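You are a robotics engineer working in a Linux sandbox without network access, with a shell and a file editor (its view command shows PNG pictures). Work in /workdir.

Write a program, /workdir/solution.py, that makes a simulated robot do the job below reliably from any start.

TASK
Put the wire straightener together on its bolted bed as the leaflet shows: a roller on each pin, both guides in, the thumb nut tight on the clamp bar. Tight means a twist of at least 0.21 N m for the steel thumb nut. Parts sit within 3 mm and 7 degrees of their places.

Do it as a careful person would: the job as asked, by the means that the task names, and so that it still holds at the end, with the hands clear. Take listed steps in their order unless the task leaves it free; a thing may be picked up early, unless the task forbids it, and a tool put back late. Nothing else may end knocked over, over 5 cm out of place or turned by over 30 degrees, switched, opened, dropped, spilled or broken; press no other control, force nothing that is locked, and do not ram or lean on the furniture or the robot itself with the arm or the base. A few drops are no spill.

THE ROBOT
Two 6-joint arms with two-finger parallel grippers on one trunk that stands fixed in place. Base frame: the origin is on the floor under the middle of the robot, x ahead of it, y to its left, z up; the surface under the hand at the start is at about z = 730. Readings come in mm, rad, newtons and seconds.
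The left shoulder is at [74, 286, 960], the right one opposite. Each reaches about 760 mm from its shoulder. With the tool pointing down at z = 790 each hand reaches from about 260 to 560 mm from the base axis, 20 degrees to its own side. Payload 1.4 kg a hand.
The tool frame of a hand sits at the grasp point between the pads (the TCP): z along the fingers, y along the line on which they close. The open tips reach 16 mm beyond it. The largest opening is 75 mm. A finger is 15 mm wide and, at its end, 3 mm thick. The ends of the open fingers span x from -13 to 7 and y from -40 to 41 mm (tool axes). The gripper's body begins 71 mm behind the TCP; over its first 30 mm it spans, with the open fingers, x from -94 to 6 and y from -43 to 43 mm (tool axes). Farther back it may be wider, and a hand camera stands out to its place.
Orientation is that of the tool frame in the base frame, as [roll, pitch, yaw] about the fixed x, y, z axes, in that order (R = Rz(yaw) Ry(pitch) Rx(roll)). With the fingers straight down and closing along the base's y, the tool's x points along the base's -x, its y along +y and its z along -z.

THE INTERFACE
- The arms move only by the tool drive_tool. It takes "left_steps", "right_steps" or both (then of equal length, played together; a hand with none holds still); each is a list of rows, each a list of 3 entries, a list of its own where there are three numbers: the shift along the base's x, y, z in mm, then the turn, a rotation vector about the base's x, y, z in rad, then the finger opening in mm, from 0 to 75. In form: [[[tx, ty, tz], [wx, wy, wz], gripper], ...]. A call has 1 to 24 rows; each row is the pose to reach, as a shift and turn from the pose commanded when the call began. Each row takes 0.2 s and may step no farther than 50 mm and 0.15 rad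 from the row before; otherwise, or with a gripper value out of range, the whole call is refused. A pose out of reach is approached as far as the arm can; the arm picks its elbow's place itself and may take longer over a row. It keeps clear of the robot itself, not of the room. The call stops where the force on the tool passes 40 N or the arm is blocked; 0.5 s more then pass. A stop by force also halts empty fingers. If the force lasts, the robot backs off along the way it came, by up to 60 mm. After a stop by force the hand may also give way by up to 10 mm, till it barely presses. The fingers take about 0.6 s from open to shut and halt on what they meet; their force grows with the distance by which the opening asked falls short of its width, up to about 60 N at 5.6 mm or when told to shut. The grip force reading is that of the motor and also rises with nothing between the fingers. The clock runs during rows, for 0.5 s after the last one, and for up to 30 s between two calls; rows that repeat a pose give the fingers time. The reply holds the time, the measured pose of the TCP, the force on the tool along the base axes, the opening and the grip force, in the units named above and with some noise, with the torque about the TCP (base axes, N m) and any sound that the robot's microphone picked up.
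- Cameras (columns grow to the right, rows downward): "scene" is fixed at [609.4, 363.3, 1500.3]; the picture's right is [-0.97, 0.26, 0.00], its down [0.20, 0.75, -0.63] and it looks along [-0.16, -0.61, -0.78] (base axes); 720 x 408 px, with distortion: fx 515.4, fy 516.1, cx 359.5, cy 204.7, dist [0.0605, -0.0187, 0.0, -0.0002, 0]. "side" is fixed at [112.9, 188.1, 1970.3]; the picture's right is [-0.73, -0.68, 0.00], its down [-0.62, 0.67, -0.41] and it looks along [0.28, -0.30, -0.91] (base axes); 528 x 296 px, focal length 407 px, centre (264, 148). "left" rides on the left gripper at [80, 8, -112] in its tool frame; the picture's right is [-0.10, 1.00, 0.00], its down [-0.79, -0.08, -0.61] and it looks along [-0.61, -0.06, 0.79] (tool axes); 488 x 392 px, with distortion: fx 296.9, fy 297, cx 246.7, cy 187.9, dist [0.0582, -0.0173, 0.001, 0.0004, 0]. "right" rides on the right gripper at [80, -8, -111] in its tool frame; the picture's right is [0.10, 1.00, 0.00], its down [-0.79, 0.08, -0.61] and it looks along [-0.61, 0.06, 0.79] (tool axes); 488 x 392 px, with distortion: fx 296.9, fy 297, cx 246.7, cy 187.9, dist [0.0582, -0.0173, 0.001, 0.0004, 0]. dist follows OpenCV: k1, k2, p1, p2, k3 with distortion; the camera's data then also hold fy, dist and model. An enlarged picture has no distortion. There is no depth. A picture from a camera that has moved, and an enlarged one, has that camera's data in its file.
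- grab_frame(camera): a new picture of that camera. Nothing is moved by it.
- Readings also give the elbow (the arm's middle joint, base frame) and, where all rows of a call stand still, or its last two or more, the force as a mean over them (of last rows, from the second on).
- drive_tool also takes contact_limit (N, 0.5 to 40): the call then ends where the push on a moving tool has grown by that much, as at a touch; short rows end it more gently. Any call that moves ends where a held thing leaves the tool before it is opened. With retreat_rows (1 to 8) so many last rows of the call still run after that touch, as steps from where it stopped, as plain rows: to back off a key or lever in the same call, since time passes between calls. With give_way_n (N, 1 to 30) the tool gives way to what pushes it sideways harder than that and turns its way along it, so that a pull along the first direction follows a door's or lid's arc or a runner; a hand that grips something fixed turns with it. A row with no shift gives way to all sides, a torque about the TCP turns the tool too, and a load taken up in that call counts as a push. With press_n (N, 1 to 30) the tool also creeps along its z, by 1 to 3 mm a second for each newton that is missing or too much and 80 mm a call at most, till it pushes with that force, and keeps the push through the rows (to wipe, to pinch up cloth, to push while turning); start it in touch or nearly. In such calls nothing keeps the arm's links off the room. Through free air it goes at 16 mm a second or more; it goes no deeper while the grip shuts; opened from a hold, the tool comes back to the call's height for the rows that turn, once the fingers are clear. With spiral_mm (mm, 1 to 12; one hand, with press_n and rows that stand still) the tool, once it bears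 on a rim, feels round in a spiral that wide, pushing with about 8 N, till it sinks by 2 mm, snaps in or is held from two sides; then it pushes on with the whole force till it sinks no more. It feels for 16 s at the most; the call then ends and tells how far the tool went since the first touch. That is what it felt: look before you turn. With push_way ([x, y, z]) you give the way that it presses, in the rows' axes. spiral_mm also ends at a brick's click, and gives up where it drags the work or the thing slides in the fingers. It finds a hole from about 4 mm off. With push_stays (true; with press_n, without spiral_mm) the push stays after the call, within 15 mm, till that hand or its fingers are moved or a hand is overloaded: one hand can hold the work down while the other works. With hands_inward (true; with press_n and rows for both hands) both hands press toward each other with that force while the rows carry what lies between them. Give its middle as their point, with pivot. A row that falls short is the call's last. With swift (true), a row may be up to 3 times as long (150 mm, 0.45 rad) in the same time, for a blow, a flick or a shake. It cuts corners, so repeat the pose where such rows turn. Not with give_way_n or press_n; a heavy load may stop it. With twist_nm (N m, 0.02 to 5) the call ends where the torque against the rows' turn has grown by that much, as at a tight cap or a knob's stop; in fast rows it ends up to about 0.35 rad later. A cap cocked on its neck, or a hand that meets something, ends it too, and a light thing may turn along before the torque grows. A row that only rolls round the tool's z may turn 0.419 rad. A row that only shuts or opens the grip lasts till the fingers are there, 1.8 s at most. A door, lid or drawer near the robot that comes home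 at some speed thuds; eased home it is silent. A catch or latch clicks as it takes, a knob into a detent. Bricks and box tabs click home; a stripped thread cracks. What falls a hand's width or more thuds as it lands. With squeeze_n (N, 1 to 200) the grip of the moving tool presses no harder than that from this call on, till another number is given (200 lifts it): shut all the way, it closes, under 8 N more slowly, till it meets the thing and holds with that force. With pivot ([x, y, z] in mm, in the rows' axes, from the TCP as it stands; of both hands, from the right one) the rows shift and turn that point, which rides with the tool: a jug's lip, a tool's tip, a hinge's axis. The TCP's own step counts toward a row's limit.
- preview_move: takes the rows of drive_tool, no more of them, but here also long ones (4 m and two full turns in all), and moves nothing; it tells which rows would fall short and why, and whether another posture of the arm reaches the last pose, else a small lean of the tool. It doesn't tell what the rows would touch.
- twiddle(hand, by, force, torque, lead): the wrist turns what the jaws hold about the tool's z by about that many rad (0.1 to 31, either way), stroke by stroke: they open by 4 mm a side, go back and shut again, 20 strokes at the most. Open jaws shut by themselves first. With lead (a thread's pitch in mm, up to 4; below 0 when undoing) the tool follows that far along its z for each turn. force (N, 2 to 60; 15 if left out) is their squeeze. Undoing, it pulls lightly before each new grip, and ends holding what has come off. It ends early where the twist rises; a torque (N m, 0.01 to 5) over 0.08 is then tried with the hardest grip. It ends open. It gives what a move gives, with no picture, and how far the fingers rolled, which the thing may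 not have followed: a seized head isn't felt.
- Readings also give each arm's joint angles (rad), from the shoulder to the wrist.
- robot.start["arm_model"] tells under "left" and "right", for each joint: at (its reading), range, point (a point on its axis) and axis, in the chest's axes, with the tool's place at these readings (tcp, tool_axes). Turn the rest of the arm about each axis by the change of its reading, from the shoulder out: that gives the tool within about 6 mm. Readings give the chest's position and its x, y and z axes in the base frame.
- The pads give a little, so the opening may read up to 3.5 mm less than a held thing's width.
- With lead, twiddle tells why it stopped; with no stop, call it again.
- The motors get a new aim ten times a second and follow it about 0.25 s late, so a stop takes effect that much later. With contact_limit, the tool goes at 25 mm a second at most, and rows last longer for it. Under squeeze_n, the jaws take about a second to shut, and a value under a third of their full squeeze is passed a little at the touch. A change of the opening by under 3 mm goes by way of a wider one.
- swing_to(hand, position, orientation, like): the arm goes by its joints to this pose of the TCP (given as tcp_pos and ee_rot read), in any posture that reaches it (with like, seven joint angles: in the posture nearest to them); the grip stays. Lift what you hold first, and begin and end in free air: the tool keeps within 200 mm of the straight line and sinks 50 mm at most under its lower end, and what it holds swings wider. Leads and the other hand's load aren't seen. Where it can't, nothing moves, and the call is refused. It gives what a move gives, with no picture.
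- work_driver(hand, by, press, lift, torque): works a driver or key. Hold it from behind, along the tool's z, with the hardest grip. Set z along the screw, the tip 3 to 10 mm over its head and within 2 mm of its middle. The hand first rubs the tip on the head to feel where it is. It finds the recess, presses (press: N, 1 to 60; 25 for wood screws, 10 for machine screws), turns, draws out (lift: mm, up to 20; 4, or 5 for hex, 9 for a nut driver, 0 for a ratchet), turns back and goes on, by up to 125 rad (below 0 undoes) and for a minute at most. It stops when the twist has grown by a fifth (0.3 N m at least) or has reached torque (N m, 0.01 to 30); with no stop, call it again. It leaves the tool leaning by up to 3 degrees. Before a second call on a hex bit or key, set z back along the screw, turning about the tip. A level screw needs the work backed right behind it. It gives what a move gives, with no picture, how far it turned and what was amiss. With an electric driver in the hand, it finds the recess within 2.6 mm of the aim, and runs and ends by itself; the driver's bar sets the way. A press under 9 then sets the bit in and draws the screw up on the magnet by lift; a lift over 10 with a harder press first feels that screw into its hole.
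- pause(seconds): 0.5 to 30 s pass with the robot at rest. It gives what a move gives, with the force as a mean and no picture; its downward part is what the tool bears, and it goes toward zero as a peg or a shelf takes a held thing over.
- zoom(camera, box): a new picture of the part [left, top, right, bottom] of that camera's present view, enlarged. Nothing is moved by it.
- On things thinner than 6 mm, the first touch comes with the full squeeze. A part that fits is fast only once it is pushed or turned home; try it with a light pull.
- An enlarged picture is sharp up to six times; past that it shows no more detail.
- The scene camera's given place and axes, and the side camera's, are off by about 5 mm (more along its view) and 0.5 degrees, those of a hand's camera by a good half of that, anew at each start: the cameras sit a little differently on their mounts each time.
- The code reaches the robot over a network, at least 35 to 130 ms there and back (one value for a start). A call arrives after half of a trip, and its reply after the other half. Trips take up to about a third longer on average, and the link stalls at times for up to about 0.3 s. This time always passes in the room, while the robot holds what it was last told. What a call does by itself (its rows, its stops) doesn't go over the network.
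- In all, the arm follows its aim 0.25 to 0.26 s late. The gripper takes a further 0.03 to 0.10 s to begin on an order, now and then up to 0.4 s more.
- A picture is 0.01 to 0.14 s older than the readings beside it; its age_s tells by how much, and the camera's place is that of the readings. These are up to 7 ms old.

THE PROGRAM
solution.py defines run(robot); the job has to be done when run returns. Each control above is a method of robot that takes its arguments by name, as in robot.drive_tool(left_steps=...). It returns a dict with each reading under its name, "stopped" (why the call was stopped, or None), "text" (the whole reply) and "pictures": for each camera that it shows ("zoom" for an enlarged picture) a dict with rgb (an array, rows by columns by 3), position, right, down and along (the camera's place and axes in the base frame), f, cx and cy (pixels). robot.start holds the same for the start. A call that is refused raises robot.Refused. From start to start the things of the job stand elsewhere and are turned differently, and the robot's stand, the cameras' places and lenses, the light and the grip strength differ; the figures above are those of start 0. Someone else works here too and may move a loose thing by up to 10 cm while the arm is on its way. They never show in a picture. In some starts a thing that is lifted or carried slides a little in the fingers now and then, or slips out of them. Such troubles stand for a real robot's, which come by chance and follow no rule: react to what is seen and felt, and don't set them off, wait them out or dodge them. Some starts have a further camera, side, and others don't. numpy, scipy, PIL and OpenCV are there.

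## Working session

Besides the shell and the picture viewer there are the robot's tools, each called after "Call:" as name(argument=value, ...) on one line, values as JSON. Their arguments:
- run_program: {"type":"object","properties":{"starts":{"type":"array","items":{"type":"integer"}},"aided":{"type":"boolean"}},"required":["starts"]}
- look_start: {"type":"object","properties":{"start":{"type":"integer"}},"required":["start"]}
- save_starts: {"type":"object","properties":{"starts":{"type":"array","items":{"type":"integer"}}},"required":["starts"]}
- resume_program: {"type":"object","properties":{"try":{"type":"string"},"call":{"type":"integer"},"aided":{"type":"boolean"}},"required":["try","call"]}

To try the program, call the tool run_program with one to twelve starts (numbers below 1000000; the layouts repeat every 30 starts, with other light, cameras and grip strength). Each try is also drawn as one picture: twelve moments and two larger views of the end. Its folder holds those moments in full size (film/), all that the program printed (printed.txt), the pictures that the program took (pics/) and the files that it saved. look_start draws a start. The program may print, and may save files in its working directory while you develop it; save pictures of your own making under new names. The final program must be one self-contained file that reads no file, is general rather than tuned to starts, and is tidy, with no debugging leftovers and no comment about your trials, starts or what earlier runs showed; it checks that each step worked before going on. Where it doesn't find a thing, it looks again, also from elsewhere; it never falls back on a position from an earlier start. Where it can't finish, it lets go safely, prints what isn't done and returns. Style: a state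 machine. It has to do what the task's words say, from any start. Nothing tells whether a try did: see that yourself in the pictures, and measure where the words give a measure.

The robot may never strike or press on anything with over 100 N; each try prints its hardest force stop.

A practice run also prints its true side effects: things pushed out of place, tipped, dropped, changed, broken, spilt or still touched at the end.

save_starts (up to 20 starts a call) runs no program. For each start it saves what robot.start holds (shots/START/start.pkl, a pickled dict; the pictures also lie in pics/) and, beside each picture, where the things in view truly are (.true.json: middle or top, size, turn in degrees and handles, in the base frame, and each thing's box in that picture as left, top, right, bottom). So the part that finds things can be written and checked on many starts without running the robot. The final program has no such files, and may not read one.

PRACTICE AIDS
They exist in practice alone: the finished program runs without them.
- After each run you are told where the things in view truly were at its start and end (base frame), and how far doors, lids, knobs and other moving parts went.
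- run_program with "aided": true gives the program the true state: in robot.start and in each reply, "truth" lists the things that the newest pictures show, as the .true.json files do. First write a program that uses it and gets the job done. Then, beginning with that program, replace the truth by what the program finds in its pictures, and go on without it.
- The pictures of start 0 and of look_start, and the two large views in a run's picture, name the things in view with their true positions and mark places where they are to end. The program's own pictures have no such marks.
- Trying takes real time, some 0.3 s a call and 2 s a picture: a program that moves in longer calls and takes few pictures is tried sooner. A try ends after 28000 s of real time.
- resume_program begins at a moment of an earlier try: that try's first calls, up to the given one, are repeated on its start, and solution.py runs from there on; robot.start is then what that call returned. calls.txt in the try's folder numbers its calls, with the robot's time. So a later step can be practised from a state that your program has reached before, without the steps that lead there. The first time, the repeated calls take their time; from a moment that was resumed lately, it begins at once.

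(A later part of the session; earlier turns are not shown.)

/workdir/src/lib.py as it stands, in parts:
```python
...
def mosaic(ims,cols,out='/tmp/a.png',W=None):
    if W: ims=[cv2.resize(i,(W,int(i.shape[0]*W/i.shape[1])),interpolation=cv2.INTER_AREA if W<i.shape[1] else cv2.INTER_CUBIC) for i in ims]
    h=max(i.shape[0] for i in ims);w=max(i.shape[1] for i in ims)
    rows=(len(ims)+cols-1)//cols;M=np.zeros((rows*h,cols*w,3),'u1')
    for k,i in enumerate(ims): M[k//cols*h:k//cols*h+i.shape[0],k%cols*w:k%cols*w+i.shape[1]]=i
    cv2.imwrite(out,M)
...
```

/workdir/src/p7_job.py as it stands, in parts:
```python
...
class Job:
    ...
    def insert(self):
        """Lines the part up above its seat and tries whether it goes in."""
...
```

```bash
cd /workdir; sed -n 471,902p src/p7*.py; cat src/debug.py
```

```text
                views.append(self.hand_view(arm, points).behind(solids))
        kinds = self.missing([ROLLER, NUT]) if lead.kind in (ROLLER, NUT) else [lead.kind]
        if views:
            found = [thing for kind in kinds
                     for thing in closer_look([views[0], views[-1]], kind, lead, solids)]
            found.append(Thing(lead.kind, lead.pose, min(lead.score - 0.2, 0.49)))
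        else:
            found = [lead]
        for thing in sift(found, self.things)[:1]:
            thing.top_unknown = thing.kind is GUIDE and not upright(thing.pose)
            sure = thing.score > SURE - 0.06 * (thing.kind is PIN)
            (self.loose if sure else self.doubtful).append(thing)
        return State.CHOOSE

    def find_top(self):
        """Tells the ends of a fallen guide apart by its hole, which lies nearer the top."""
        guide = next(thing for thing in self.loose if thing.top_unknown)
        arm = self.nearest_arm(guide.at)
        self.plan = Plan(arm=arm, thing=guide)
        outward = np.arctan2(*(guide.at - arm.shoulder[:3, 3])[1::-1])
        flat = abs(guide.pose[2, 0]) > 0.7
        azimuth = 0 if flat else np.clip(wrap(yaw_of(guide.pose) - outward, np.pi) / DEG, -70, 70)
        for tilt in (5, 15) if flat else (25, 15):
            self.overlook(arm, guide.at, azimuth, tilt, distance=55)
            lead = hole_lead(self.sight_thing(arm, guide, 14), guide.pose)
            if abs(lead) > 0.04:
                guide.pose = guide.pose @ about(X, np.pi * (lead < 0))
                guide.top_unknown = False
                return State.CHOOSE
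        raise Setback("the guide's hole does not show")

    def choose(self):
        """Picks the next step: for a part, an arm and a grip, and if need be a stopover."""
        seat = self.next_seat
        if seat is None:
            return State.INSPECT
        if seat.thing:
            self.plan = Plan(arm=self.plan.arm, thing=seat.thing, seat=seat)
            return State.TIGHTEN if seat.checked else State.CHECK
        self.leads = [lead for lead in self.leads if self.missing([lead.kind])
                      and not any(overlap(lead, thing) for thing in self.loose)]
        things = [thing for thing in self.loose if thing.kind is seat.kind]
        if self.leads:
            return State.CONFIRM
        if not things:
            return State.SEARCH
        if any(thing.top_unknown for thing in things):
            return State.FIND_TOP
        plans = (self.plans_for([thing for thing in things if on_bed(thing.at)], seat)
                 or self.plans_for(things, seat) or self.clearing_plans(things))
        if not plans or self.setbacks[seat] > MOST_SETBACKS:
            self.loose = [thing for thing in self.loose if thing not in things]
            raise Setback(f"no {seat.kind.name} can be brought to its place")
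        self.plan = min(plans, key=lambda plan: plan.cost + 0.7 * (plan.arm is not self.plan.arm))
        self.setbacks[seat] += self.plan.seat is not seat
        return State.APPROACH

    def plans_for(self, things, seat):
        """The ways to bring one of these things to a seat: straight, or else by a stopover."""
        pairs = [(thing, self.obstacles(thing)) for thing in things]
        plans = [best_plan(pick_choices([arm], thing, solids), thing, seat, solids)
                 for thing, solids in pairs if upright(thing.pose) for arm in self.arms]
        return [plan for plan in plans if plan.arm] or self.stopovers_for(things)

    def stopovers_for(self, things):
        """The ways to set one of these things down on a better place."""
        plans = []
        for thing in things:
            solids, seat = self.obstacles(thing), self.free_seat(thing.kind)
            choices = (pick_choices(self.arms, thing, solids, rough=upright(thing.pose))
                       or pick_choices(self.arms, thing, solids, rough=True))
            plans.append(stopover_plan(choices, self.arms, thing, seat, solids, self.room))
        return [plan for plan in plans if plan.arm]

    def clearing_plans(self, things):
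        """The ways to set aside a part that keeps the hands from one of these things."""
        others = [other for other in self.loose
                  if other.kind in PARTS and not other.top_unknown and other not in things]
        for thing, radius in itertools.product(things, (60, 120, 200)):
            near = [other for other in others if norm(other.at - thing.at) < radius]
            if near and pick_choices(self.arms, thing, self.obstacles(thing, *near), rough=True):
                culprits = [other for other in near if pick_choices(
                    self.arms, thing, self.obstacles(thing, other), rough=True)]
                return self.stopovers_for(culprits or near)
        return []

    # ---- the states: taking a part

    def approach(self):
        """Brings the hand over the part and finds the part with the hand's camera."""
        arm, thing = self.plan.arm, self.plan.thing
        tool = thing.pose @ self.plan.grip
        back = (CARRY_HEIGHT - apply(tool, FINGERTIP)[:, 2].min()) / -tool[2, 2]
        back *= 1 if tool[2, 0] < 0.2 else 0.5
        self.bring(arm, tool @ shift(0, 0, -back), self.plan.width + PICK_ROOM)
        before = thing.pose
        self.sight_thing(arm, thing, 14)
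        change = between(before, thing.pose)
        if norm(change[:2]) > 8 or norm(change[3:]) > 12 * DEG:
            self.setbacks[self.next_seat] += 0.3
            thing.pose = shift(0, 0, -change[2]) @ thing.pose
            return State.CHOOSE
        return State.GRASP

    def grasp(self):
        """Looks again from just above the part, takes it and lifts it."""
        arm, thing, grip = self.plan.arm, self.plan.thing, self.plan.grip
        bite = thing.corners[:, 2].max() - apply(thing.pose @ grip, FINGERTIP)[:, 2].min()
        arm.glide(shift(0, 0, bite + 6) @ thing.pose @ grip, 20)
        self.sight_thing(arm, thing, 5)
        tool = thing.pose @ grip
        arm.settle(shift(0, 0, bite + 2) @ tool, apply(tool, PINCH), 1.8)
        arm.settle(tool, apply(tool, PINCH), 1.3, 8, 2)
        if apply(arm.tool, PINCH)[2] > apply(tool, PINCH)[2] + 5:
            self.loose.remove(thing)
            raise Setback(f"the hand does not get down to the {thing.kind.name}")
        self.taken_with, self.hold = arm.tool, inv(arm.tool) @ thing.pose
        self.hold = shift(0, -self.hold[1, 3], 0) @ self.hold
        arm.set_fingers(0, squeeze_n=60)
        self.loose.remove(thing)
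        if not self.holding(arm):
            raise Setback(f"the fingers missed the {thing.kind.name}")
        arm.load = apply(self.hold, thing.kind.corners)
        if thing.kind is PIN:
            arm.glide(shift(0, 0, 18) @ tool, 5, 0, False)
        arm.glide(arm.clear(tool, self.room), 20, 0)
        return State.CARRY

    def carry(self):
        """Takes the part over its seat or its stopover."""
        arm, seat = self.plan.arm, self.plan.seat
        if not self.holding(arm):
            raise Setback(f"the {seat.kind.name} slipped out")
        if seat.kind is NUT and seat in self.seats:
            self.plan.goal = self.plan.goal @ about(Z, self.sweep(arm, self.plan.goal, self.plan.grip, 3)[1])
        arm.travel(self.goal_tool(0), self.room)
        if seat not in self.seats:
            return State.SET_DOWN
        self.sight_bed(arm)
        self.touch = None
        self.probe = Search({BLOCK: (0.7, 6), ROLLER: 0.6}.get(seat.kind, 1.2))
        return State.INSERT

    def set_down(self):
        """Sets the part down on the table, to take it again with another grip."""
        arm, thing = self.plan.arm, self.plan.thing
        self.sight_hold(arm)
        if self.hold_changed():
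            return self.replan(None)
        arm.glide(self.goal_tool(-8), 20)
        arm.trace([self.goal_tool(-8), self.goal_tool(3)])
        thing.pose = self.plan.seat.pose
        self.loose.append(thing)
        self.let_go(arm, self.plan.width + 2 * RELEASE_ROOM, thing.kind.bite + 6)
        return State.CHOOSE if self.setbacks[self.next_seat] <= MOST_SETBACKS else State.FINISH

    # ---- the states: fitting a part

    def insert(self):
        """Lines the part up above its seat and tries whether it goes in."""
        arm, seat = self.plan.arm, self.plan.seat
        self.sight_hold(arm)
        if self.hold_changed():
            arm.glide(arm.clear(arm.tool, self.room), 20)
            return self.replan(seat)
        if self.touch is None:
            self.draw_hold_nearer(arm, self.farness[arm, seat.kind])
        else:
            self.learn_from_miss(arm)
        if self.probe.misses >= MOST_MISSES:
            raise Setback(f"the {seat.kind.name} does not go in")
        arm.glide(self.goal_tool(-13), 12)
        view = self.sight_bed(arm)
        if seat.host:
            self.sight_host(view, seat)
        if arm.links_for(self.goal_tool(0))[1] > LONGEST_SPAN:
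            raise Setback(f"the {seat.kind.name}'s place is out of this hand's reach")
        aim = self.probe.aim
        arm.glide(self.goal_tool(-8, aim), 4)
        arm.glide(self.goal_tool(-3, aim), 4)
        arm.trace([self.goal_tool(-3, aim), self.goal_tool(7.5, aim)])
        depth, needed = self.sight_depth(arm), 2.5
        if 2 < depth < 4.8 and seat.kind is not NUT:
            arm.trace([self.goal_tool(7.5, aim), self.goal_tool(11.5, aim)])
            depth, needed = self.sight_depth(arm), depth + 1.5
        elif depth <= needed and seat.kind is BLOCK:
            depth = self.slide_across(arm, aim)
        if depth > needed:
            return {BAR: State.LOWER_BAR, NUT: State.THREAD}.get(seat.kind, State.LOWER)
        arm.glide(self.goal_tool(-14, aim), 8)
        return State.INSERT

    def slide_across(self, arm, aim):
        """Slides the block over the rim on which it stands, toward its slot. Gives its depth then."""
        touch = self.touch
        off = (self.lower_end(touch) - self.plan.seat.mouth)[0]
        across = aim - X[:2] * (off + 2 * np.sign(off))
        arm.trace([self.goal_tool(7.5, aim), self.goal_tool(4, aim), self.goal_tool(4, across),
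                   self.goal_tool(7.5, across)], 1)
        depth, self.touch = self.sight_depth(arm), touch
        return depth

    def lower(self):
        """Takes the part on down, and sees that it has gone along."""
        arm, seat = self.plan.arm, self.plan.seat
        aside = self.eased_aside(arm)
        arm.trace([self.goal_tool(7, aside), self.goal_tool(seat.depth + 2.5, aside)], 3)
        if self.sight_depth(arm) > seat.depth / 2 + 1:
            return State.RELEASE
        arm.glide(self.goal_tool(-14, aside), 4)
        return State.INSERT

    def lower_bar(self):
        """Takes the bar down the stud, and turns it a little where it comes to rest on a lug."""
        arm = self.plan.arm
        aside, stud = self.eased_aside(arm), self.plan.seat.mouth

        def turned(angle, depth):
            return motion(np.r_[0, 0, 0, Z * angle * DEG], stud) @ self.goal_tool(depth, aside)

        last = turned(0, 7)
        for angle in (0, 2.5, -2.5, 5, -5):
            arm.trace([last, turned(angle, 17), turned(angle, 26.5)], 3)
            last = turned(angle, 26.5)
            if self.sight_depth(arm) > 21.3:
                arm.trace([last, turned(0, 27.5)])
                return State.RELEASE
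        raise Setback("the clamp bar does not go between the lugs")

    def thread(self):
        """Starts the nut on the stud's thread."""
        arm = self.plan.arm
        grip = inv(self.hold)
        pose = self.goal_tool(8.5, self.eased_aside(arm)) @ self.hold
        arm.trace([arm.tool, pose @ grip])
        self.swing(arm, pose, grip, 0, self.sweep(arm, pose, grip)[0], shut=True)
        return State.RELEASE

    def release(self):
        """Lets go of the part in its seat and draws the hand back."""
        seat, thing = self.plan.seat, self.plan.thing
        if not self.holding(self.plan.arm):
            raise Setback(f"the {seat.kind.name} slipped out")
        seat.thing, thing.pose = thing, seat.place
        self.let_go(self.plan.arm, self.plan.width + RELEASE_ROOM, seat.kind.bite + 4)
        return State.CHECK

    def check(self):
        """Looks whether the part sits in its place."""
        arm, seat, thing = self.plan.arm, self.plan.seat, self.plan.seat.thing
        found = self.examine(arm, seat)
        off = between(seat.place, found.pose)
        if seated(seat, found):
            if seat.kind is NUT:
                thing.pose = shift(STUD, found.pose[2, 3])
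            seat.checked = True
            for each in self.arms:
                each.shunned = []
            return State.CHOOSE
        if found.support > 0.4 and seat.kind is BLOCK and abs(off[0]) < 2 and off[2] < 8 \
                and self.setbacks[seat] < MOST_SETBACKS:
            self.setbacks[seat] += 0.5
            thing.pose = found.pose
            return State.SHOVE
        seat.thing = None
        if found.support < 0.5:
            raise Setback(f"the {seat.kind.name} is not in its place")
        self.note_setback()
        thing.pose = found.pose
        self.loose.append(thing)
        return State.CHOOSE

    def shove(self):
        """With shut fingers, pushes the block off the end guide on which one end of it rests."""
        seat, block = self.plan.seat, self.plan.seat.thing
        downhill = Y * np.sign(block.pose[1, 2])
        tools = facing(*np.array(list(itertools.product(AZIMUTHS, TILTS))).T)
        fingers = np.einsum("nij,pj->npi", tools[:, :3, :3], hand_points(0))
        fingers[..., 2] -= fingers[..., 2].min(1, keepdims=True)
        lead = (fingers @ downhill).max(1, where=fingers[..., 2] < 12, initial=-99)
        tools[:, :3, 3] = seat.pose[:3, 3] - downhill * (BLOCK.size[0] / 2 + lead[:, None])
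        tools[:, 0, 3] -= tools[:, 0, :3] @ FINGERTIP[:2].mean(0)
        tools[:, 2, 3] = END_GUIDE_TOP + 4.5 - (tools[:, 2, :3] @ FINGERTIP.T).min(1)
        starts, ends = shift(downhill * (block.at @ downhill - 9)) @ tools, shift(downhill * 11) @ tools
        costs = np.array([effort(arm, starts, 0, self.obstacles(), 20) + strain(arm, ends)
                          + 2 * (arm is not self.plan.arm) for arm in self.arms])
        if np.isinf(costs.min()):
            raise Setback("the slide block rests on an end guide")
        which, best = np.unravel_index(costs.argmin(), costs.shape)
        arm, start, end = self.arms[which], starts[best], ends[best]
        self.plan.arm = arm
        self.bring(arm, start, 0.0)
        arm.glide(shift(0, 0, 22) @ start)
        self.sight_bed(arm)
        arm.settle(start, apply(start, PINCH), 1.5, 6, 2)
        arm.trace([start, end])
        arm.trace([end, shift(downhill * -8) @ tools[best]], 4)
        block.pose = seat.place
        self.let_go(arm, 0, 15)
        arm.set_fingers(75)
        return State.CHECK

    # ---- the states: the thumb nut

    def sweep(self, arm, pose, grip, limit=7):
< truncated lines 306-344 >
...grip, nut.at, 2)
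        drop, twists, rise = THREAD_PITCH * (high - low) / (2 * np.pi), [0.08], 0
        for stroke in range(int(14 / max(drop, 0.1))):
            if stroke % 3 == 0:
                self.sight_nut(arm, nut, 1 if stroke == 0 else 0.5)
            left = nut.at[2] - seat.pose[2, 3] - drop
            ready = nut.pose @ about(Z, high) @ grip
            if norm(twist_of(arm.tool @ inv(ready), nut.at)[:3]) > 3.2:
                arm.settle(ready, nut.at, 2)
            arm.set_fingers(0, squeeze_n=50)
            if not self.holding(arm):
                raise Setback("the fingers missed the thumb nut")
            steps = int((high - low) / (28 * DEG)) + 1 if left < 0.8 or rise > 0.15 else 1
            turns = np.linspace(high, low, steps + 1)
            for start, end in zip(turns, turns[1:]):
                twist = self.swing(arm, nut.pose, grip, start, end, shut=True)
                last, rise = rise, twist - min(np.median(twists), 0.15)
                twists.append(twist)
                nut.pose = shift(0, 0, THREAD_PITCH * (end - start) / (2 * np.pi)) @ nut.pose
                if left < 2.5 and (rise > NUT_TWIST or min(last, rise) > NUT_HELD_TWIST):
                    self.tight, nut.pose = True, seat.pose
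                    self.let_go(arm, NUT_OPENING, NUT.bite + 4)
                    return State.CHOOSE
            arm.set_fingers(NUT_OPENING)
            self.swing(arm, nut.pose, grip, low, high, shut=False)
        raise Setback("the thumb nut does not get tight")

    def sight_nut(self, arm, nut, trust):
        """Measures how far down the stud the nut is."""
        self.sight_bed(arm)
        view = self.hand_view(arm, nut.corners + 3 * Z).behind(self.solids(nut))
        found = fit(view, NUT.shape, nut.pose, spread(1.5, 2, 1, 1), (8, 5, 3, 2, 1.4, 1))
        if found.support > 0.5:
            nut.pose = shift(STUD, nut.at[2] + trust * (found.pose[2, 3] - nut.at[2]))

    # ---- the states: ending

    def inspect(self):
        """Looks over the finished straightener; its topmost parts vouch for those beneath."""
        arm = self.plan.arm
        self.overlook(arm, RAIL_TOP * Z, 0)
        for seat in self.seats:
            if seat.kind in (ROLLER, GUIDE) and not seated(seat, self.examine(arm, seat)):
                seat.checked = False
                return State.CHOOSE
        return State.FINISH

    def recover(self):
        """Gets the hand clear after a setback: with its part to a stopover, or else empty."""
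        arm, setbacks = self.plan.arm, self.setbacks[self.next_seat]
        if setbacks > MOST_SETBACKS + 4 or setbacks > MOST_SETBACKS and not (arm and len(arm.load)):
            return State.FINISH
        if self.room is None:
            return State.LOCATE
        if min(len(each.sightings) for each in self.arms) < 3:
            return State.CALIBRATE
        if arm and len(arm.load) and self.holding(arm):
            arm.glide(arm.clear(arm.tool, self.room), 12)
            return self.replan(None)
        if arm and arm.parked is None:
            if len(arm.load):
                self.plan.thing.pose = arm.tool @ self.hold
            self.let_go(arm, arm.opening or arm.gap + RELEASE_ROOM, 10)
        return State.SURVEY

    def finish(self):
        """Tells what is not done, and takes the hands clear."""
        for seat in self.seats:
            if not seat.checked:
                print(f"Not done: a {seat.kind.name} is not in its place.")
        if not self.tight:
            print("Not done: the thumb nut is not tight.")
        for arm in self.arms if self.room else ():
            if arm.parked is None:
                self.let_go(arm, arm.opening or arm.gap + RELEASE_ROOM, 10)
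                self.park(arm, arm.rests[-1])
        return State.DONE


def seated(seat, found):
    """Whether a fit has a part in its seat. The nut may still be up on its thread."""
    off = between(seat.place, found.pose)
    aside, height = (3.5, 11) if seat.kind is NUT else (2.8, 2.6)
    return (found.support > 0.42 and found.shown > 0.3 and norm(off[:2]) < aside
            and -2.8 < off[2] < height and norm(off[3:5]) < 2.5 * DEG)


def run(robot):
    Job(robot).work()


# ---- dev only
import os, pickle, time, traceback
np.set_printoptions(precision=1, suppress=True, linewidth=200)
_L = open('log.txt', 'w', buffering=1); _REC = []; _S = dict(n=0, t=0, truth=[], job=None, pic=None)
_print = print
def log(*a): _print(f"{_S['n']:4d} {_S['t']:6.1f}", *a, file=_L)
def _tw(t): return f"[{t[0]:.1f} {t[1]:.1f} {t[2]:.1f} | {t[3]/DEG:.1f} {t[4]/DEG:.1f} {t[5]/DEG:.1f}]"
def _pp(T): return f"({T[0,3]:.1f} {T[1,3]:.1f} {T[2,3]:.1f} yaw {yaw_of(T)/DEG:.0f} lean {np.arccos(min(1,abs(T[2,2])))/DEG:.1f})"
class _Robot:
    def __init__(s, r): s._r = r; s.start = r.start; s.Refused = r.Refused
    def __getattr__(s, name):
        def call(**k):
            r = getattr(s._r, name)(**k); _S['n'] += 1; _S['t'] = r.get('time_s', _S['t'])
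            if r.get('truth'): _S['truth'] = r['truth']
            if r.get('pictures'): _S['pic'] = _S['n'] + 1
            if r.get('stopped'): log('  STOPPED', r['stopped'])
            for l in r['text'].split('\n'):
                if any(w in l.lower() for w in ('reach', 'would meet', 'sound', 'heard', 'thud', 'click', 'crack', 'felt', 'fell')): log('  TEXT', l[:300])
            _S['text'] = r['text']
            return r
        return call
def _slim(v):
    v = copy.copy(v); v.soft = None; v.rgb = None; return v.__dict__ | dict(screens=[(s.corners, s.planes) for s in v.screens])
def _name(shape): return next((k for k, v in globals().items() if getattr(v, 'shape', None) is shape), 'BED' if shape is BED else 'other')
_depth = [0]
def _wrapfit():
    global fit, locate, find_camera
    f0, l0, c0 = fit, locate, find_camera
    def fit(view, shape, guess, doubt, *a, **k):
        r = f0(view, shape, guess, doubt, *a, **k)
        if not _depth[0] and _S['job'] and _S['state'] != 'survey':
            log('  fit', _name(shape), f'pic {_S["pic"]} sup {r.support:.2f} shown {r.shown:.2f}', _tw(between(guess, r.pose)), 'sd', _tw(np.minimum(r.doubt, 99)))
            _REC.append(dict(pic=_S['pic'], view=_slim(view), shape=_name(shape), guess=guess, pose=r.pose, doubt=doubt, args=(a, k), support=r.support))
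        return r
    def locate(view, kind, poses, *a, **k):
        _depth[0] += 1; r = l0(view, kind, poses, *a, **k); _depth[0] -= 1
        if _S['state'] != 'survey':
            log('  locate', kind.name, f'pic {_S["pic"]} score {r.score:.2f}', _tw(between(poses[len(poses) // 2], r.pose)), _pp(r.pose))
            _REC.append(dict(pic=_S['pic'], view=_slim(view), shape=_name(kind.shape), guess=poses[len(poses) // 2], pose=r.pose, support=r.score))
        return r
    def find_camera(view, doubt, wide=False):
        before = view.pose; _depth[0] += 1; r = c0(view, doubt, wide); _depth[0] -= 1
        log('  camera', f'pic {_S["pic"]} wide {wide} sup {r.support:.2f} shown {r.shown:.2f}', _tw(twist_of(inv(r.pose), apply(before, (0, 0, 135)))), 'sd', _tw(np.minimum(r.doubt, 99)))
        _REC.append(dict(pic=_S['pic'], view=_slim(view), shape='BED', guess=np.eye(4), pose=np.eye(4), before=before, support=r.support))
        return r
_wrapfit()
def _wrapmove(name):
    f0 = getattr(Arm, name)
    def f(self, goal, *a, **k):
        r = f0(self, goal, *a, **k)
        if name == 'travel': goal = self.clear(goal, *a, **k)
        log('  ' + name, self.side[0], _pp(goal), 'miss', _tw(twist_of(self.tool @ inv(goal), apply(goal, PINCH))), 'F', np.array(self.reply[self.side + '_wrist_force']), 'gap', self.gap)
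        return r
    setattr(Arm, name, f)
for _n in ('travel', 'glide'): _wrapmove(_n)
def _wrapfingers():
    f0 = Arm.set_fingers
    def f(self, opening, **k):
        t = self.tool; r = f0(self, opening, **k)
        log('  fingers', opening, '->', self.gap, self.reply[self.side + '_grasp_force'], 'N, hand moved', _tw(between(t, self.tool))); return r
    Arm.set_fingers = f
_wrapfingers()
def _true(job, kinds=None):
    out = []
    for t in _S['truth']:
        if kinds is None or kinds.split()[-1] in t['name']:
            out.append(f"{t['name'].split()[-1]} {apply(job.room.base, t['centre'])} yaw {t['yaw'] + yaw_of(job.room.base) / DEG:.0f} tilt {t['tilt']}")
    return out
def _truth(job, name, at=None):
    near = [t for t in _S['truth'] if name.split()[-1] in t['name']]
    near = sorted(near, key=lambda t: norm(apply(job.room.base, t['centre'])[:2] - (job.plan.arm.tool[:2, 3] if at is None else at)))[:1]
    return [f"truth {apply(job.room.base, t['centre'])} yaw {t['yaw'] + yaw_of(job.room.base) / DEG:.0f} tilt {t['tilt']}" for t in near]
def _wrapjob():
    d0, s0, w0, h0 = Job.sight_depth, Job.sight_seat, Job.swing, Job.sight_hold
    def sight_depth(self, arm):
        r = d0(self, arm); k = self.plan.seat.kind; P = arm.tool @ self.hold
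        log('  DEPTH', k.name.split()[-1], f'try {self.probe.misses} aim', self.probe.aim, f'seen {r:.1f}', (self.lower_end(self.touch) - self.plan.seat.mouth)[:2], f'kin {self.plan.seat.rim + k.size[2] / 2 - P[2, 3]:.1f}', *_truth(self, k.name)); return r
    def sight_seat(self, view, seat):
        _depth[0] += 1; r = s0(self, view, seat); _depth[0] -= 1
        log('  SEAT', seat.kind.name.split()[-1], f'pic {_S["pic"]} sup {r.support:.2f} shown {r.shown:.2f}', _tw(between(seat.place, r.pose)), f'ev {r.evidence:.0f}', seated(seat, r), *_truth(self, seat.kind.name, seat.place[:2, 3]))
        _REC.append(dict(pic=_S['pic'], view=_slim(view.behind(BED.solids + self.solids(seat.thing))), shape=_name(seat.kind.shape), guess=seat.place, pose=r.pose, support=r.support)); return r
    def swing(self, arm, pose, grip, a, b, shut):
        r = w0(self, arm, pose, grip, a, b, shut)
        if shut: log('  NUT', f'{a / DEG:.0f}..{b / DEG:.0f} z {pose[2, 3]:.1f} Mz {r:.2f}', _tw(twist_of(arm.tool @ inv(pose @ about(Z, b) @ grip), pose[:3, 3])), 'gap', arm.gap, *_truth(self, 'nut'))
        return r
    def sight_hold(self, arm):
        global fit
        f1, got, before = fit, [], self.hold
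        def fit(view, *a, **k): r = f1(view, *a, **k); got.append((r, view)); return r
        _depth[0] += 1
        try: h0(self, arm)
        finally: fit = f1; _depth[0] -= 1
        log('  HOLD', self.plan.thing.kind.name.split()[-1], f'pic {_S["pic"]} sups', ' '.join(f'{r.support:.2f}/{r.evidence:.0f}' for r, _ in got), 'change', _tw(between(before, self.hold)), 'now', _pp(arm.tool @ self.hold), *_truth(self, self.plan.thing.kind.name))
        _REC.append(dict(pic=_S['pic'], view=_slim(got[0][1]), shape=_name(self.plan.thing.kind.shape), guess=before, pose=self.hold, support=got[0][0].support, hold=True))
    Job.sight_depth, Job.sight_seat, Job.swing, Job.sight_hold = sight_depth, sight_seat, swing, sight_hold
_wrapjob()
def _wrapmore():
    global hole_lead
    h0 = hole_lead
    def hole_lead(view, pose):
        r = h0(view, pose); log('  HOLE', f'pic {_S["pic"]} lead {r:.3f}', pose[:3, 2]); return r
_wrapmore()
def _wrapboth():
    global in_both
    b0 = in_both
    def in_both(views, kind, poses, doubt):
        _depth[0] += 1; st = _S['state']; _S['state'] = 'survey'; r = b0(views, kind, poses, doubt); _depth[0] -= 1; _S['state'] = st
        log('  BOTH', kind.name.split()[-1], f'z {poses[0][2, 3]:.0f} axis z {poses[0][2, 2]:.2f} x {poses[0][2, 0]:.0f} -> {r.score:.2f}', _pp(r.pose))
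        _REC.append(dict(pic=_S['pic'], view=_slim(views[1]), other=_slim(views[0]), shape=_name(kind.shape), guess=poses[0], pose=r.pose, support=r.score)); return r
_wrapboth()
_MOVES = []
def _wrapjoints():
    f0, s0, l0 = Arm.follow, Arm.send, Job.learn_from_miss
    def send(self, aims, **k):
        _S['aims'] = backward(np.array(aims))[0]; return s0(self, aims, **k)
    def follow(self, tools, rest=2, free=True):
        a = dict(n=_S['n'], side=self.side, start=self.joints.copy(), links=self.links.copy(), targets=self.links_for(np.array(tools))[0], sag=self.sag.copy(), rest=rest, free=free, load=len(self.load) > 0, state=_S['state'])
        f0(self, tools, rest, free); _MOVES.append(a | dict(aims=_S['aims'], end=self.joints.copy(), end_links=self.links.copy(), force=self.reply[self.side + '_wrist_force']))
    def learn_from_miss(self, arm):
        a = self.lower_end(self.touch) - self.plan.seat.mouth; l0(self, arm)
        log('  TOUCH', a, '->', self.lower_end(self.touch) - self.plan.seat.mouth, f'farness {self.farness[arm, self.plan.seat.kind]:.1f}')
    Arm.follow, Arm.send, Job.learn_from_miss = follow, send, learn_from_miss
_wrapjoints()
def _short(t): return f'{t.kind.name.split()[-1][:3]}{"" if t.pose[2, 2] > .99 else "~"} {t.at[0]:.0f},{t.at[1]:.0f},{t.at[2]:.0f} {t.score:.2f};'
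def run(robot):
    robot = _Robot(robot); _S['state'] = 'survey'; t0 = time.process_time()
    job = _S['job'] = Job(robot)
    if 'prepare' in globals(): prepare(job)
    state = State.LOCATE
    try:
        while state is not State.DONE:
            if _S['t'] > globals().get('CAP', 1700) and state is not State.FINISH: log('CAP'); print('time cap'); state = State.FINISH
            _S['state'] = 'survey' if state in (State.LOCATE, State.SEARCH) else state.name.lower(); log(state.name, f'cpu {time.process_time() - t0:.0f}')
            plan, count = job.plan, len(job.loose); new = job.step(state)
            if new is State.RECOVER: log('  SETBACK', _S.get('said'), *(_truth(job, plan.thing.kind.name) if plan.thing else []))
            if state in (State.SURVEY, State.SEARCH): log('  leads', *map(_short, job.leads), 'missing', *[k.name for k in job.missing(PARTS)])
            if state is State.SURVEY: log('  things', *map(_short, job.loose))
            if state is State.CONFIRM: log('  CONFIRMED', *[_short(t) + ' '.join(_truth(job, t.kind.name, t.at[:2])) for t in job.loose[count:]])
            if job.plan is not plan and job.plan.grip is not None:
                p = job.plan; log('  PLAN', p.thing.kind.name, p.arm.side, f'cost {p.cost:.1f} width {p.width:.0f} pick', _pp(p.thing.pose @ p.grip), 'place', _pp(p.goal @ p.grip), 'seat' if p.seat in job.seats else 'STOPOVER')
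            if state in (State.APPROACH,) and _S['truth']: log('  ', *_truth(job, job.plan.thing.kind.name))
            if state is State.LOCATE and job.room: log('  ROOM', job.room.near_edge, job.room.right_edge, _pp(job.room.easel))
            if state is State.CALIBRATE: [log('  ERRORS', a.side, a.errors[:6] / DEG, a.errors[6:9]) for a in job.arms]
            if state is State.INSPECT: pickle.dump([(s.kind.name, s.place, s.thing and s.thing.pose) for s in job.seats], open('seats.pkl', 'wb'))
            state = new
    except Exception:
        log(traceback.format_exc()); print(traceback.format_exc()[-600:])
    pickle.dump(_REC, open('rec.pkl', 'wb')); pickle.dump(_MOVES, open('moves.pkl', 'wb')); log('END', f'cpu {time.process_time() - t0:.0f}')
def print(*a): _S['said'] = ' '.join(map(str, a)); _print(*a)
```

```bash
cd /workdir; sed -n 772,818p src/p7*.py; cat dev/survey.py; cat src/rec.py | head -40; cat src/lib.py; head -30 runs/032_start49/log.txt | cut -c1-260; ls runs/032_start49/pics | head -40
```

```text
    # ---- the states: the thumb nut

    def sweep(self, arm, pose, grip, limit=7):
        """The least and the most that the nut can be turned from a pose with one grip on it,
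        within a limit to the effort."""
        turns = np.arange(-140, 141, 5) * DEG
        solids = self.obstacles(next(seat.thing for seat in self.seats if seat.kind is NUT))
        cost = effort(arm, pose @ about(Z, turns) @ grip, NUT_OPENING + 3, solids, 8)
        blocked, best = np.r_[-1, np.flatnonzero(cost > limit), len(turns)], cost.argmin()
        if cost[best] > limit:
            return 0.0, 0.0
        return turns[blocked[blocked < best].max() + 1], turns[blocked[blocked > best].min() - 1]

    def swing(self, arm, pose, grip, start, end, shut):
        """Takes the hand round the stud from one turn to another; if shut, down the thread too.
        Gives the twist with which the nut bears against that."""
        turns = start + (end - start) * eased(rows_needed(np.r_[0, 0, 0, 0, 0, end - start], 1, 0.14))
        arm.follow([shift(0, 0, shut * THREAD_PITCH * (turn - start) / (2 * np.pi))
                    @ pose @ about(Z, turn) @ grip for turn in turns], 2 if shut else 1, not shut)
        force = self.room.base[:3, :3] @ arm.reply[arm.side + "_wrist_force"]
        return arm.reply[arm.side + "_moment"][2] + np.cross(arm.tool[:3, 3] - pose[:3, 3], force)[2] / 1000

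    def widest_sweep(self, seat):
        """The arm and the grip that turn the nut the farthest in a stroke, and that stroke."""
        found = []
        tools = next(grips(Thing(NUT, seat.pose)))[1][:len(TILTS)]
        for arm, tool, tilt in ((arm, *pair) for arm in self.arms for pair in zip(tools, TILTS)):
            grip = about(Z, np.arctan2(*(seat.mouth - arm.shoulder[:3, 3])[1::-1])) @ inv(seat.pose) @ tool
            low, high = self.sweep(arm, seat.pose, grip)
            found.append((high - low - 2 * abs(tilt) + 30 * DEG * (arm is self.plan.arm), arm, grip, low, high))
        return max(found, key=lambda sweep: sweep[0] if sweep[4] > sweep[3] else -np.inf)[1:]

    def tighten(self):
        """Runs the nut down stroke by stroke, and at the end by short steps until it is tight."""
        seat = self.next_seat
        nut = seat.thing
        arm, grip, low, high = self.widest_sweep(seat)
        self.plan = Plan(0, arm, NUT.size[0], grip, seat.pose, nut, seat)
        self.bring(arm, nut.pose @ about(Z, high) @ grip, NUT_OPENING)
        arm.glide(shift(0, 0, 16) @ nut.pose @ about(Z, high) @ grip)
        self.sight_bed(arm)
        arm.settle(nut.pose @ about(Z, high) @ grip, nut.at, 2)
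        drop, twists, rise = THREAD_PITCH * (high - low) / (2 * np.pi), [0.08], 0
        for stroke in range(int(14 / max(drop, 0.1))):
            if stroke % 3 == 0:
                self.sight_nut(arm, nut, 1 if stroke == 0 else 0.5)
"""replay LOCATE + first SURVEY of earlier runs"""
import sys;sys.path.insert(0,'/workdir/src')
import lib
from lib import *
NM={'slide block':BLOCK,'grooved roller':ROLLER,'wire guide':GUIDE,'clamp bar':BAR,'steel thumb nut':NUT,'pin rack':RACK,'axle pin':PIN}
def pictures(run):
    out=[]
    for f in sorted(glob.glob(f'/workdir/runs/{run}/pics/*.json'),key=lambda f:int(os.path.basename(f).split('_')[0])):
        if '/000_' in f or 'true' in f: continue
        d=json.load(open(f))
        if d['position'][2]>1300: d['file']=f[:-4]+'png';out.append(d)
    return out
class Fake:
    Refused=KeyError
    def __init__(s,run,skip=0):
        n=int(run.split('start')[1]);s.start=shot(n if n in SHOTS else n%30);s.pics=pictures(run);s.i=0
    def nxt(s,name):
        d=dict(s.pics[s.i]);s.i+=1;d['rgb']=cv2.imread(d['file'])[:,:,::-1].copy();return {'pictures':{name:d}}
    def grab_frame(s,camera):
        while 'dist' not in s.pics[s.i]: s.i+=1
        return s.nxt(camera)
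    def zoom(s,camera,box):
        g=max(i for i in range(s.i) if 'dist' in s.pics[i]);G=s.pics[g];best=None
        for i in range(g+1,len(s.pics)):
            d=s.pics[i]
            if 'dist' in d:break
            k=d['f']/G['f'];b=np.array([G['cx']-d['cx']/k,G['cy']-d['cy']/k]);e=norm(b-box[:2])+abs(720/k-(box[2]-box[0]))
            if best is None or e<best[0]:best=e,i
        keep=s.i;s.i=best[1];r=s.nxt('zoom');s.i=keep;return r
def job_for(run):
    r=Fake(run);job=Job(r);job.park=lambda *a:None;job.locate();return job
if __name__=='__main__':
  rows=[]
  for run in sys.argv[1].split(','):
    s=int(run.split('start')[1])
    try: job=job_for(run)
    except Exception as e: print(run,repr(e));continue
    T=[(NM[t['name']],apply(job.room.base,t['centre'])) for t in truth(s%30) if t['name'] in NM]
    def ron(view,thing):
        roller,nut=(fit(view,k.shape,thing.pose,spread(5,1,.2,5)) for k in (ROLLER,NUT))
        within,_=colours_of(view,ROLLER,roller.pose);light=np.quantile(np.log((within+6.)/(view.table+6.)).mean(1),.15)
        k,p=min(T,key=lambda t:norm(t[1][:2]-thing.at[:2]))
        if k in (ROLLER,NUT) and norm(p[:2]-thing.at[:2])<14 and max(roller.support,nut.support)>.55 and roller.shown>.7: rows.append((k is ROLLER,roller.support-nut.support,light))
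        return ron0(view,thing)
    ron0=globals().setdefault('_r0',lib.roller_or_nut);lib.roller_or_nut=ron
    try: job.survey()
    except Exception as e: print(run,repr(e));continue
    bad=[]
    for k,p in T:
        d=[(norm(t.at[:2]-p[:2]),t.score) for t in job.loose if t.kind is k]
        if not d or min(d)[0]>14: bad.append(f'MISS {k.name} {p[:2]}')
    print(run,len(job.loose),'min score',{k.name.split()[-1]:round(float(min([t.score for t in job.loose if t.kind is k],default=0)),2) for k in (BLOCK,BAR,NUT,ROLLER,GUIDE,PIN)},*bad,"leads",[(t.kind.name,t.at.round(),round(float(t.score),2)) for t in job.leads],flush=True)
  pickle.dump(rows,open(f'/tmp/ron_{os.getpid()}.pkl','wb'))
import sys;sys.path.insert(0,'/workdir/src')
from lib import *
SH={k:v.shape for k,v in list(globals().items()) if isinstance(v,Kind)};SH['BED']=BED
def load(run):
    R=pickle.load(open(f'/workdir/runs/{run}/rec.pkl','rb'))
    return R
def picfile(run,pic):
    calls=[int(l.split()[0])+1 for l in open(f'/workdir/runs/{run}/calls.txt') if 'zoom' in l or 'grab' in l]
    files=sorted([f for f in glob.glob(f'/workdir/runs/{run}/pics/*.png') if '/000_' not in f],key=lambda f:int(os.path.basename(f).split('_')[0]))
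    return files[calls.index(pic)]
def view_of(run,r):
    v=View.__new__(View);v.__dict__=dict(r['view']);v.screens=[Solid(*s) for s in v.screens]
    f=picfile(run,r['pic'])
    v.rgb=cv2.imread(f)[:,:,::-1].copy();v.soft=softened(v.rgb);return v
if __name__=='__main__':
    run=sys.argv[1];pics=list(map(int,sys.argv[2].split(',')));R=load(run);ims=[]
    k=float(sys.argv[3]) if len(sys.argv)>3 else 1
    for p in pics:
        rs=[r for r in R if r['pic']==p]
        v=view_of(run,rs[-1]);im=None
        im=draw(v,[],k,gamma=.8)
        for j,r in enumerate(rs):
            w=view_of(run,r)
            for q in w.outline(SH[r['shape']],r['pose'],250)[1]:cv2.circle(im,tuple((((q+.5)*k-.5)*16).astype(int)),12,[(0,0,255),(255,255,0),(0,255,255)][j%3],-1,cv2.LINE_AA,4)
        im=im[::-1,::-1].copy();cv2.putText(im,str(p),(4,16),0,.5,(0,255,255),1);ims.append(im)
    mosaic(ims,int(sys.argv[4]) if len(sys.argv)>4 else 3)
"""dev only: load all source parts into one namespace"""
import glob,pickle,json,time,sys,os
for _f in sorted(glob.glob('/workdir/src/p[0-9]*.py')): exec(compile(open(_f).read(),_f,'exec'))
np.set_printoptions(precision=2,suppress=True,linewidth=170)
def mosaic(ims,cols,out='/tmp/a.png',W=None):
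    if W: ims=[cv2.resize(i,(W,int(i.shape[0]*W/i.shape[1])),interpolation=cv2.INTER_AREA if W<i.shape[1] else cv2.INTER_CUBIC) for i in ims]
    h=max(i.shape[0] for i in ims);w=max(i.shape[1] for i in ims)
    rows=(len(ims)+cols-1)//cols;M=np.zeros((rows*h,cols*w,3),'u1')
    for k,i in enumerate(ims): M[k//cols*h:k//cols*h+i.shape[0],k%cols*w:k%cols*w+i.shape[1]]=i
    cv2.imwrite(out,M)
def draw(view,items,k=1,flip=False,gamma=1,text=None):
    im=(255*(view.rgb[:,:,::-1]/255.)**gamma).astype('u1');im=cv2.resize(im,None,fx=k,fy=k,interpolation=cv2.INTER_CUBIC).copy()
    for j,(shape,pose) in enumerate(items):
        for p in view.outline(shape,pose)[1]:cv2.circle(im,tuple((((p+.5)*k-.5)*16).astype(int)),10,[(0,0,255),(255,255,0),(0,255,255),(255,0,255)][j%4],-1,cv2.LINE_AA,4)
    if flip:im=im[::-1,::-1].copy()
    if text is not None:cv2.putText(im,str(text),(4,16),0,.5,(0,0,0),3);cv2.putText(im,str(text),(4,16),0,.5,(0,255,255),1)
    return im
def shot(s): return pickle.load(open(f'/workdir/shots/{s}/start.pkl','rb'))
def truth(s): return json.load(open(f'/workdir/shots/{s}/pics/000_scene.true.json'))['things']
SHOTS=list(range(20))+list(range(30,50))
def readpose(r,h): return pose_of(Rotation.from_euler('xyz',r[h+'_ee_rot']).as_matrix(),r[h+'_tcp_pos'])
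def plot(series,cols=3,size=(420,300),out='/tmp/a.png'):
    ims=[]
    for title,groups in series:
        im=np.full((size[1],size[0],3),255,'u1');al=np.vstack([np.c_[x,y] for x,y in groups]);lo,hi=al.min(0),al.max(0)+1e-9
        P=lambda p:(int(10+(p[0]-lo[0])/(hi[0]-lo[0])*(size[0]-20)),int(size[1]-10-(p[1]-lo[1])/(hi[1]-lo[1])*(size[1]-30)))
        cv2.line(im,P((lo[0],0)),P((hi[0],0)),(200,200,200));cv2.line(im,P((0,lo[1])),P((0,hi[1])),(200,200,200))
        for g,(x,y) in enumerate(groups):
            for p in zip(x,y):cv2.circle(im,P(p),2,[(200,0,0),(0,0,220),(0,150,0),(0,140,200),(180,0,180),(0,0,0)][g%6],-1)
        cv2.putText(im,f'{title} x {lo[0]:.2f}..{hi[0]:.2f} y {lo[1]:.2f}..{hi[1]:.2f}',(4,14),0,.45,(0,0,0),1);ims.append(im)
    mosaic(ims,cols,out)
   0    0.0 LOCATE cpu 0
   2    0.0   ROOM -450.0 -432.0 (206.0 -24.0 0.0 yaw -12 lean 0.0)
   2    0.0 CALIBRATE cpu 1
   3    3.2   travel r (-217.2 -331.5 265.0 yaw 165 lean 0.0) miss [-0.5 -0.3 -0.5 | -0.3 -0.2 0.1] F [0.3 0.9 0. ] gap 74.9
   4    6.4   travel l (-99.7 77.0 158.2 yaw 142 lean 30.0) miss [-1.5 0.1 -0.8 | -0.0 0.3 0.1] F [ 1.6 -1.8  0. ] gap 75.0
   5    6.4   camera pic 6 wide True sup 0.72 shown 0.85 [-3.3 -7.9 8.0 | -3.2 -2.4 1.5] sd [0.9 1.0 1.2 | 0.2 0.2 0.2]
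   6    9.6   travel l (-90.5 4.3 123.3 yaw 177 lean 25.0) miss [0.3 -0.7 1.6 | -0.2 -0.3 -0.6] F [-2.3  2.5 -0.2] gap 75.0
   7    9.6   camera pic 8 wide True sup 0.72 shown 0.98 [-0.5 0.4 -2.2 | -0.2 -0.1 0.1] sd [0.6 1.3 0.8 | 0.2 0.2 0.2]
   8   14.3   travel l (-26.9 86.5 123.3 yaw 107 lean 25.0) miss [0.6 2.0 -2.1 | 0.3 0.3 0.5] F [-0.1 -0.2  0.8] gap 75.0
   9   14.3   camera pic 10 wide True sup 0.71 shown 0.86 [0.3 -0.1 -0.4 | -0.1 -0.5 0.3] sd [0.8 0.4 0.8 | 0.1 0.2 0.1]
  10   17.7   travel l (-67.5 4.9 128.3 yaw 139 lean 21.5) miss [-1.6 -1.9 1.2 | -0.3 0.4 -0.3] F [-3.3  3.6 -1.1] gap 75.0
  11   17.7   camera pic 12 wide True sup 0.74 shown 0.80 [-0.3 -0.4 -0.6 | -0.1 0.0 -0.1] sd [0.7 1.1 0.9 | 0.2 0.2 0.1]
  12   21.5   travel l (-91.7 96.4 125.4 yaw 158 lean 49.7) miss [-0.9 2.2 -1.5 | 0.4 0.3 0.6] F [ 1.8 -2.1 -0.9] gap 75.0
  13   21.5   camera pic 14 wide True sup 0.71 shown 0.92 [-0.2 0.7 0.6 | -0.0 0.2 -0.0] sd [0.8 0.6 0.9 | 0.1 0.2 0.2]
  15   28.1   travel l (-314.0 493.0 265.0 yaw -120 lean 0.0) miss [1.1 1.3 0.7 | 0.3 -0.4 0.1] F [ 0.6  0.  -0.5] gap 75.0
  16   31.9   travel r (-104.0 -71.1 158.2 yaw -146 lean 30.0) miss [-1.1 0.6 -2.0 | 0.1 0.6 -0.1] F [-0.6  0.7  1.5] gap 74.9
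  17   31.9   camera pic 18 wide True sup 0.74 shown 0.98 [-1.4 -6.0 -3.3 | 1.6 2.8 -1.3] sd [0.9 1.0 1.3 | 0.2 0.2 0.2]
  18   35.1   travel r (-31.9 -84.8 123.3 yaw -111 lean 25.0) miss [1.9 -0.7 1.1 | -0.2 -0.6 0.1] F [-3.7 -1.5 -0.2] gap 74.9
  19   35.1   camera pic 20 wide True sup 0.75 shown 0.84 [0.4 -0.3 1.5 | -0.2 0.5 -0.0] sd [0.8 0.4 0.8 | 0.2 0.2 0.1]
  20   39.8   travel r (-90.6 1.0 123.3 yaw 179 lean 25.0) miss [-1.2 -0.1 -0.9 | 0.1 0.6 0.1] F [-2.3 -1.4  0.9] gap 74.9
  21   39.8   camera pic 22 wide True sup 0.72 shown 0.97 [-0.1 1.1 -2.9 | 0.1 -0.2 0.1] sd [0.6 1.4 0.8 | 0.2 0.2 0.2]
  22   43.5   travel r (-25.5 -62.7 128.3 yaw -149 lean 21.5) miss [0.8 -0.4 0.5 | -0.3 -0.1 -0.2] F [-4.  -0.8  0.3] gap 74.9
  23   43.5   camera pic 24 wide True sup 0.74 shown 0.90 [0.3 0.8 0.2 | -0.1 -0.1 -0.2] sd [0.9 0.6 0.9 | 0.2 0.2 0.1]
  24   47.3   travel r (-113.9 -57.5 125.4 yaw -130 lean 49.7) miss [-1.5 0.8 -0.7 | -0.2 0.2 0.3] F [ 1.5  1.3 -0.8] gap 74.9
  25   47.3   camera pic 26 wide True sup 0.72 shown 0.77 [0.2 -0.1 -2.2 | 0.0 0.1 0.8] sd [0.9 1.0 1.0 | 0.1 0.2 0.2]
  25   47.3   ERRORS left [-0.1 -0.4  0.2 -3.7 -0.1 -2. ] [-12.8   2.8   0.1]
  25   47.3   ERRORS right [-0.9 -0.1  0.4  1.3  2.2  1.7] [ 6.  -3.1 -0.3]
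  25   47.3 SURVEY cpu 4
  26   51.8   travel r (-210.6 -279.7 265.0 yaw -180 lean 0.0) miss [0.2 -0.6 0.6 | -0.2 -0.4 -0.1] F [-1.4  0.2 -0.9] gap 74.9
  32   51.8   leads gui -265,14,18 0.45; nut 53,106,7 0.36; gui -189,104,18 0.33; missing slide block clamp bar thumb nut roller guide pin
000_left.json
000_left.png
000_right.json
000_right.png
000_scene.json
000_scene.png
000_side.json
000_side.png
001_scene.json
001_scene.png
002_zoom.json
002_zoom.png
006_left.json
006_left.png
008_left.json
008_left.png
011_left.json
011_left.png
013_left.json
013_left.png
016_left.json
016_left.png
021_right.json
021_right.png
024_right.json
024_right.png
026_right.json
026_right.png
029_right.json
029_right.png
031_right.json
031_right.png
034_scene.json
034_scene.png
035_zoom.json
035_zoom.png
036_zoom.json
036_zoom.png
037_zoom.json
037_zoom.png
```

```bash
cd /workdir; python3 -c "
import sys;sys.path.insert(0,'src')
from lib import *
ims=[cv2.imread(f) for f in ['runs/032_start49/pics/034_scene.png','runs/032_start32/pics/001_scene.png','runs/032_start49/pics/036_zoom.png','runs/032_start41/pics/001_scene.png']]
mosaic(ims,2)"
```

```text
(no output)
```

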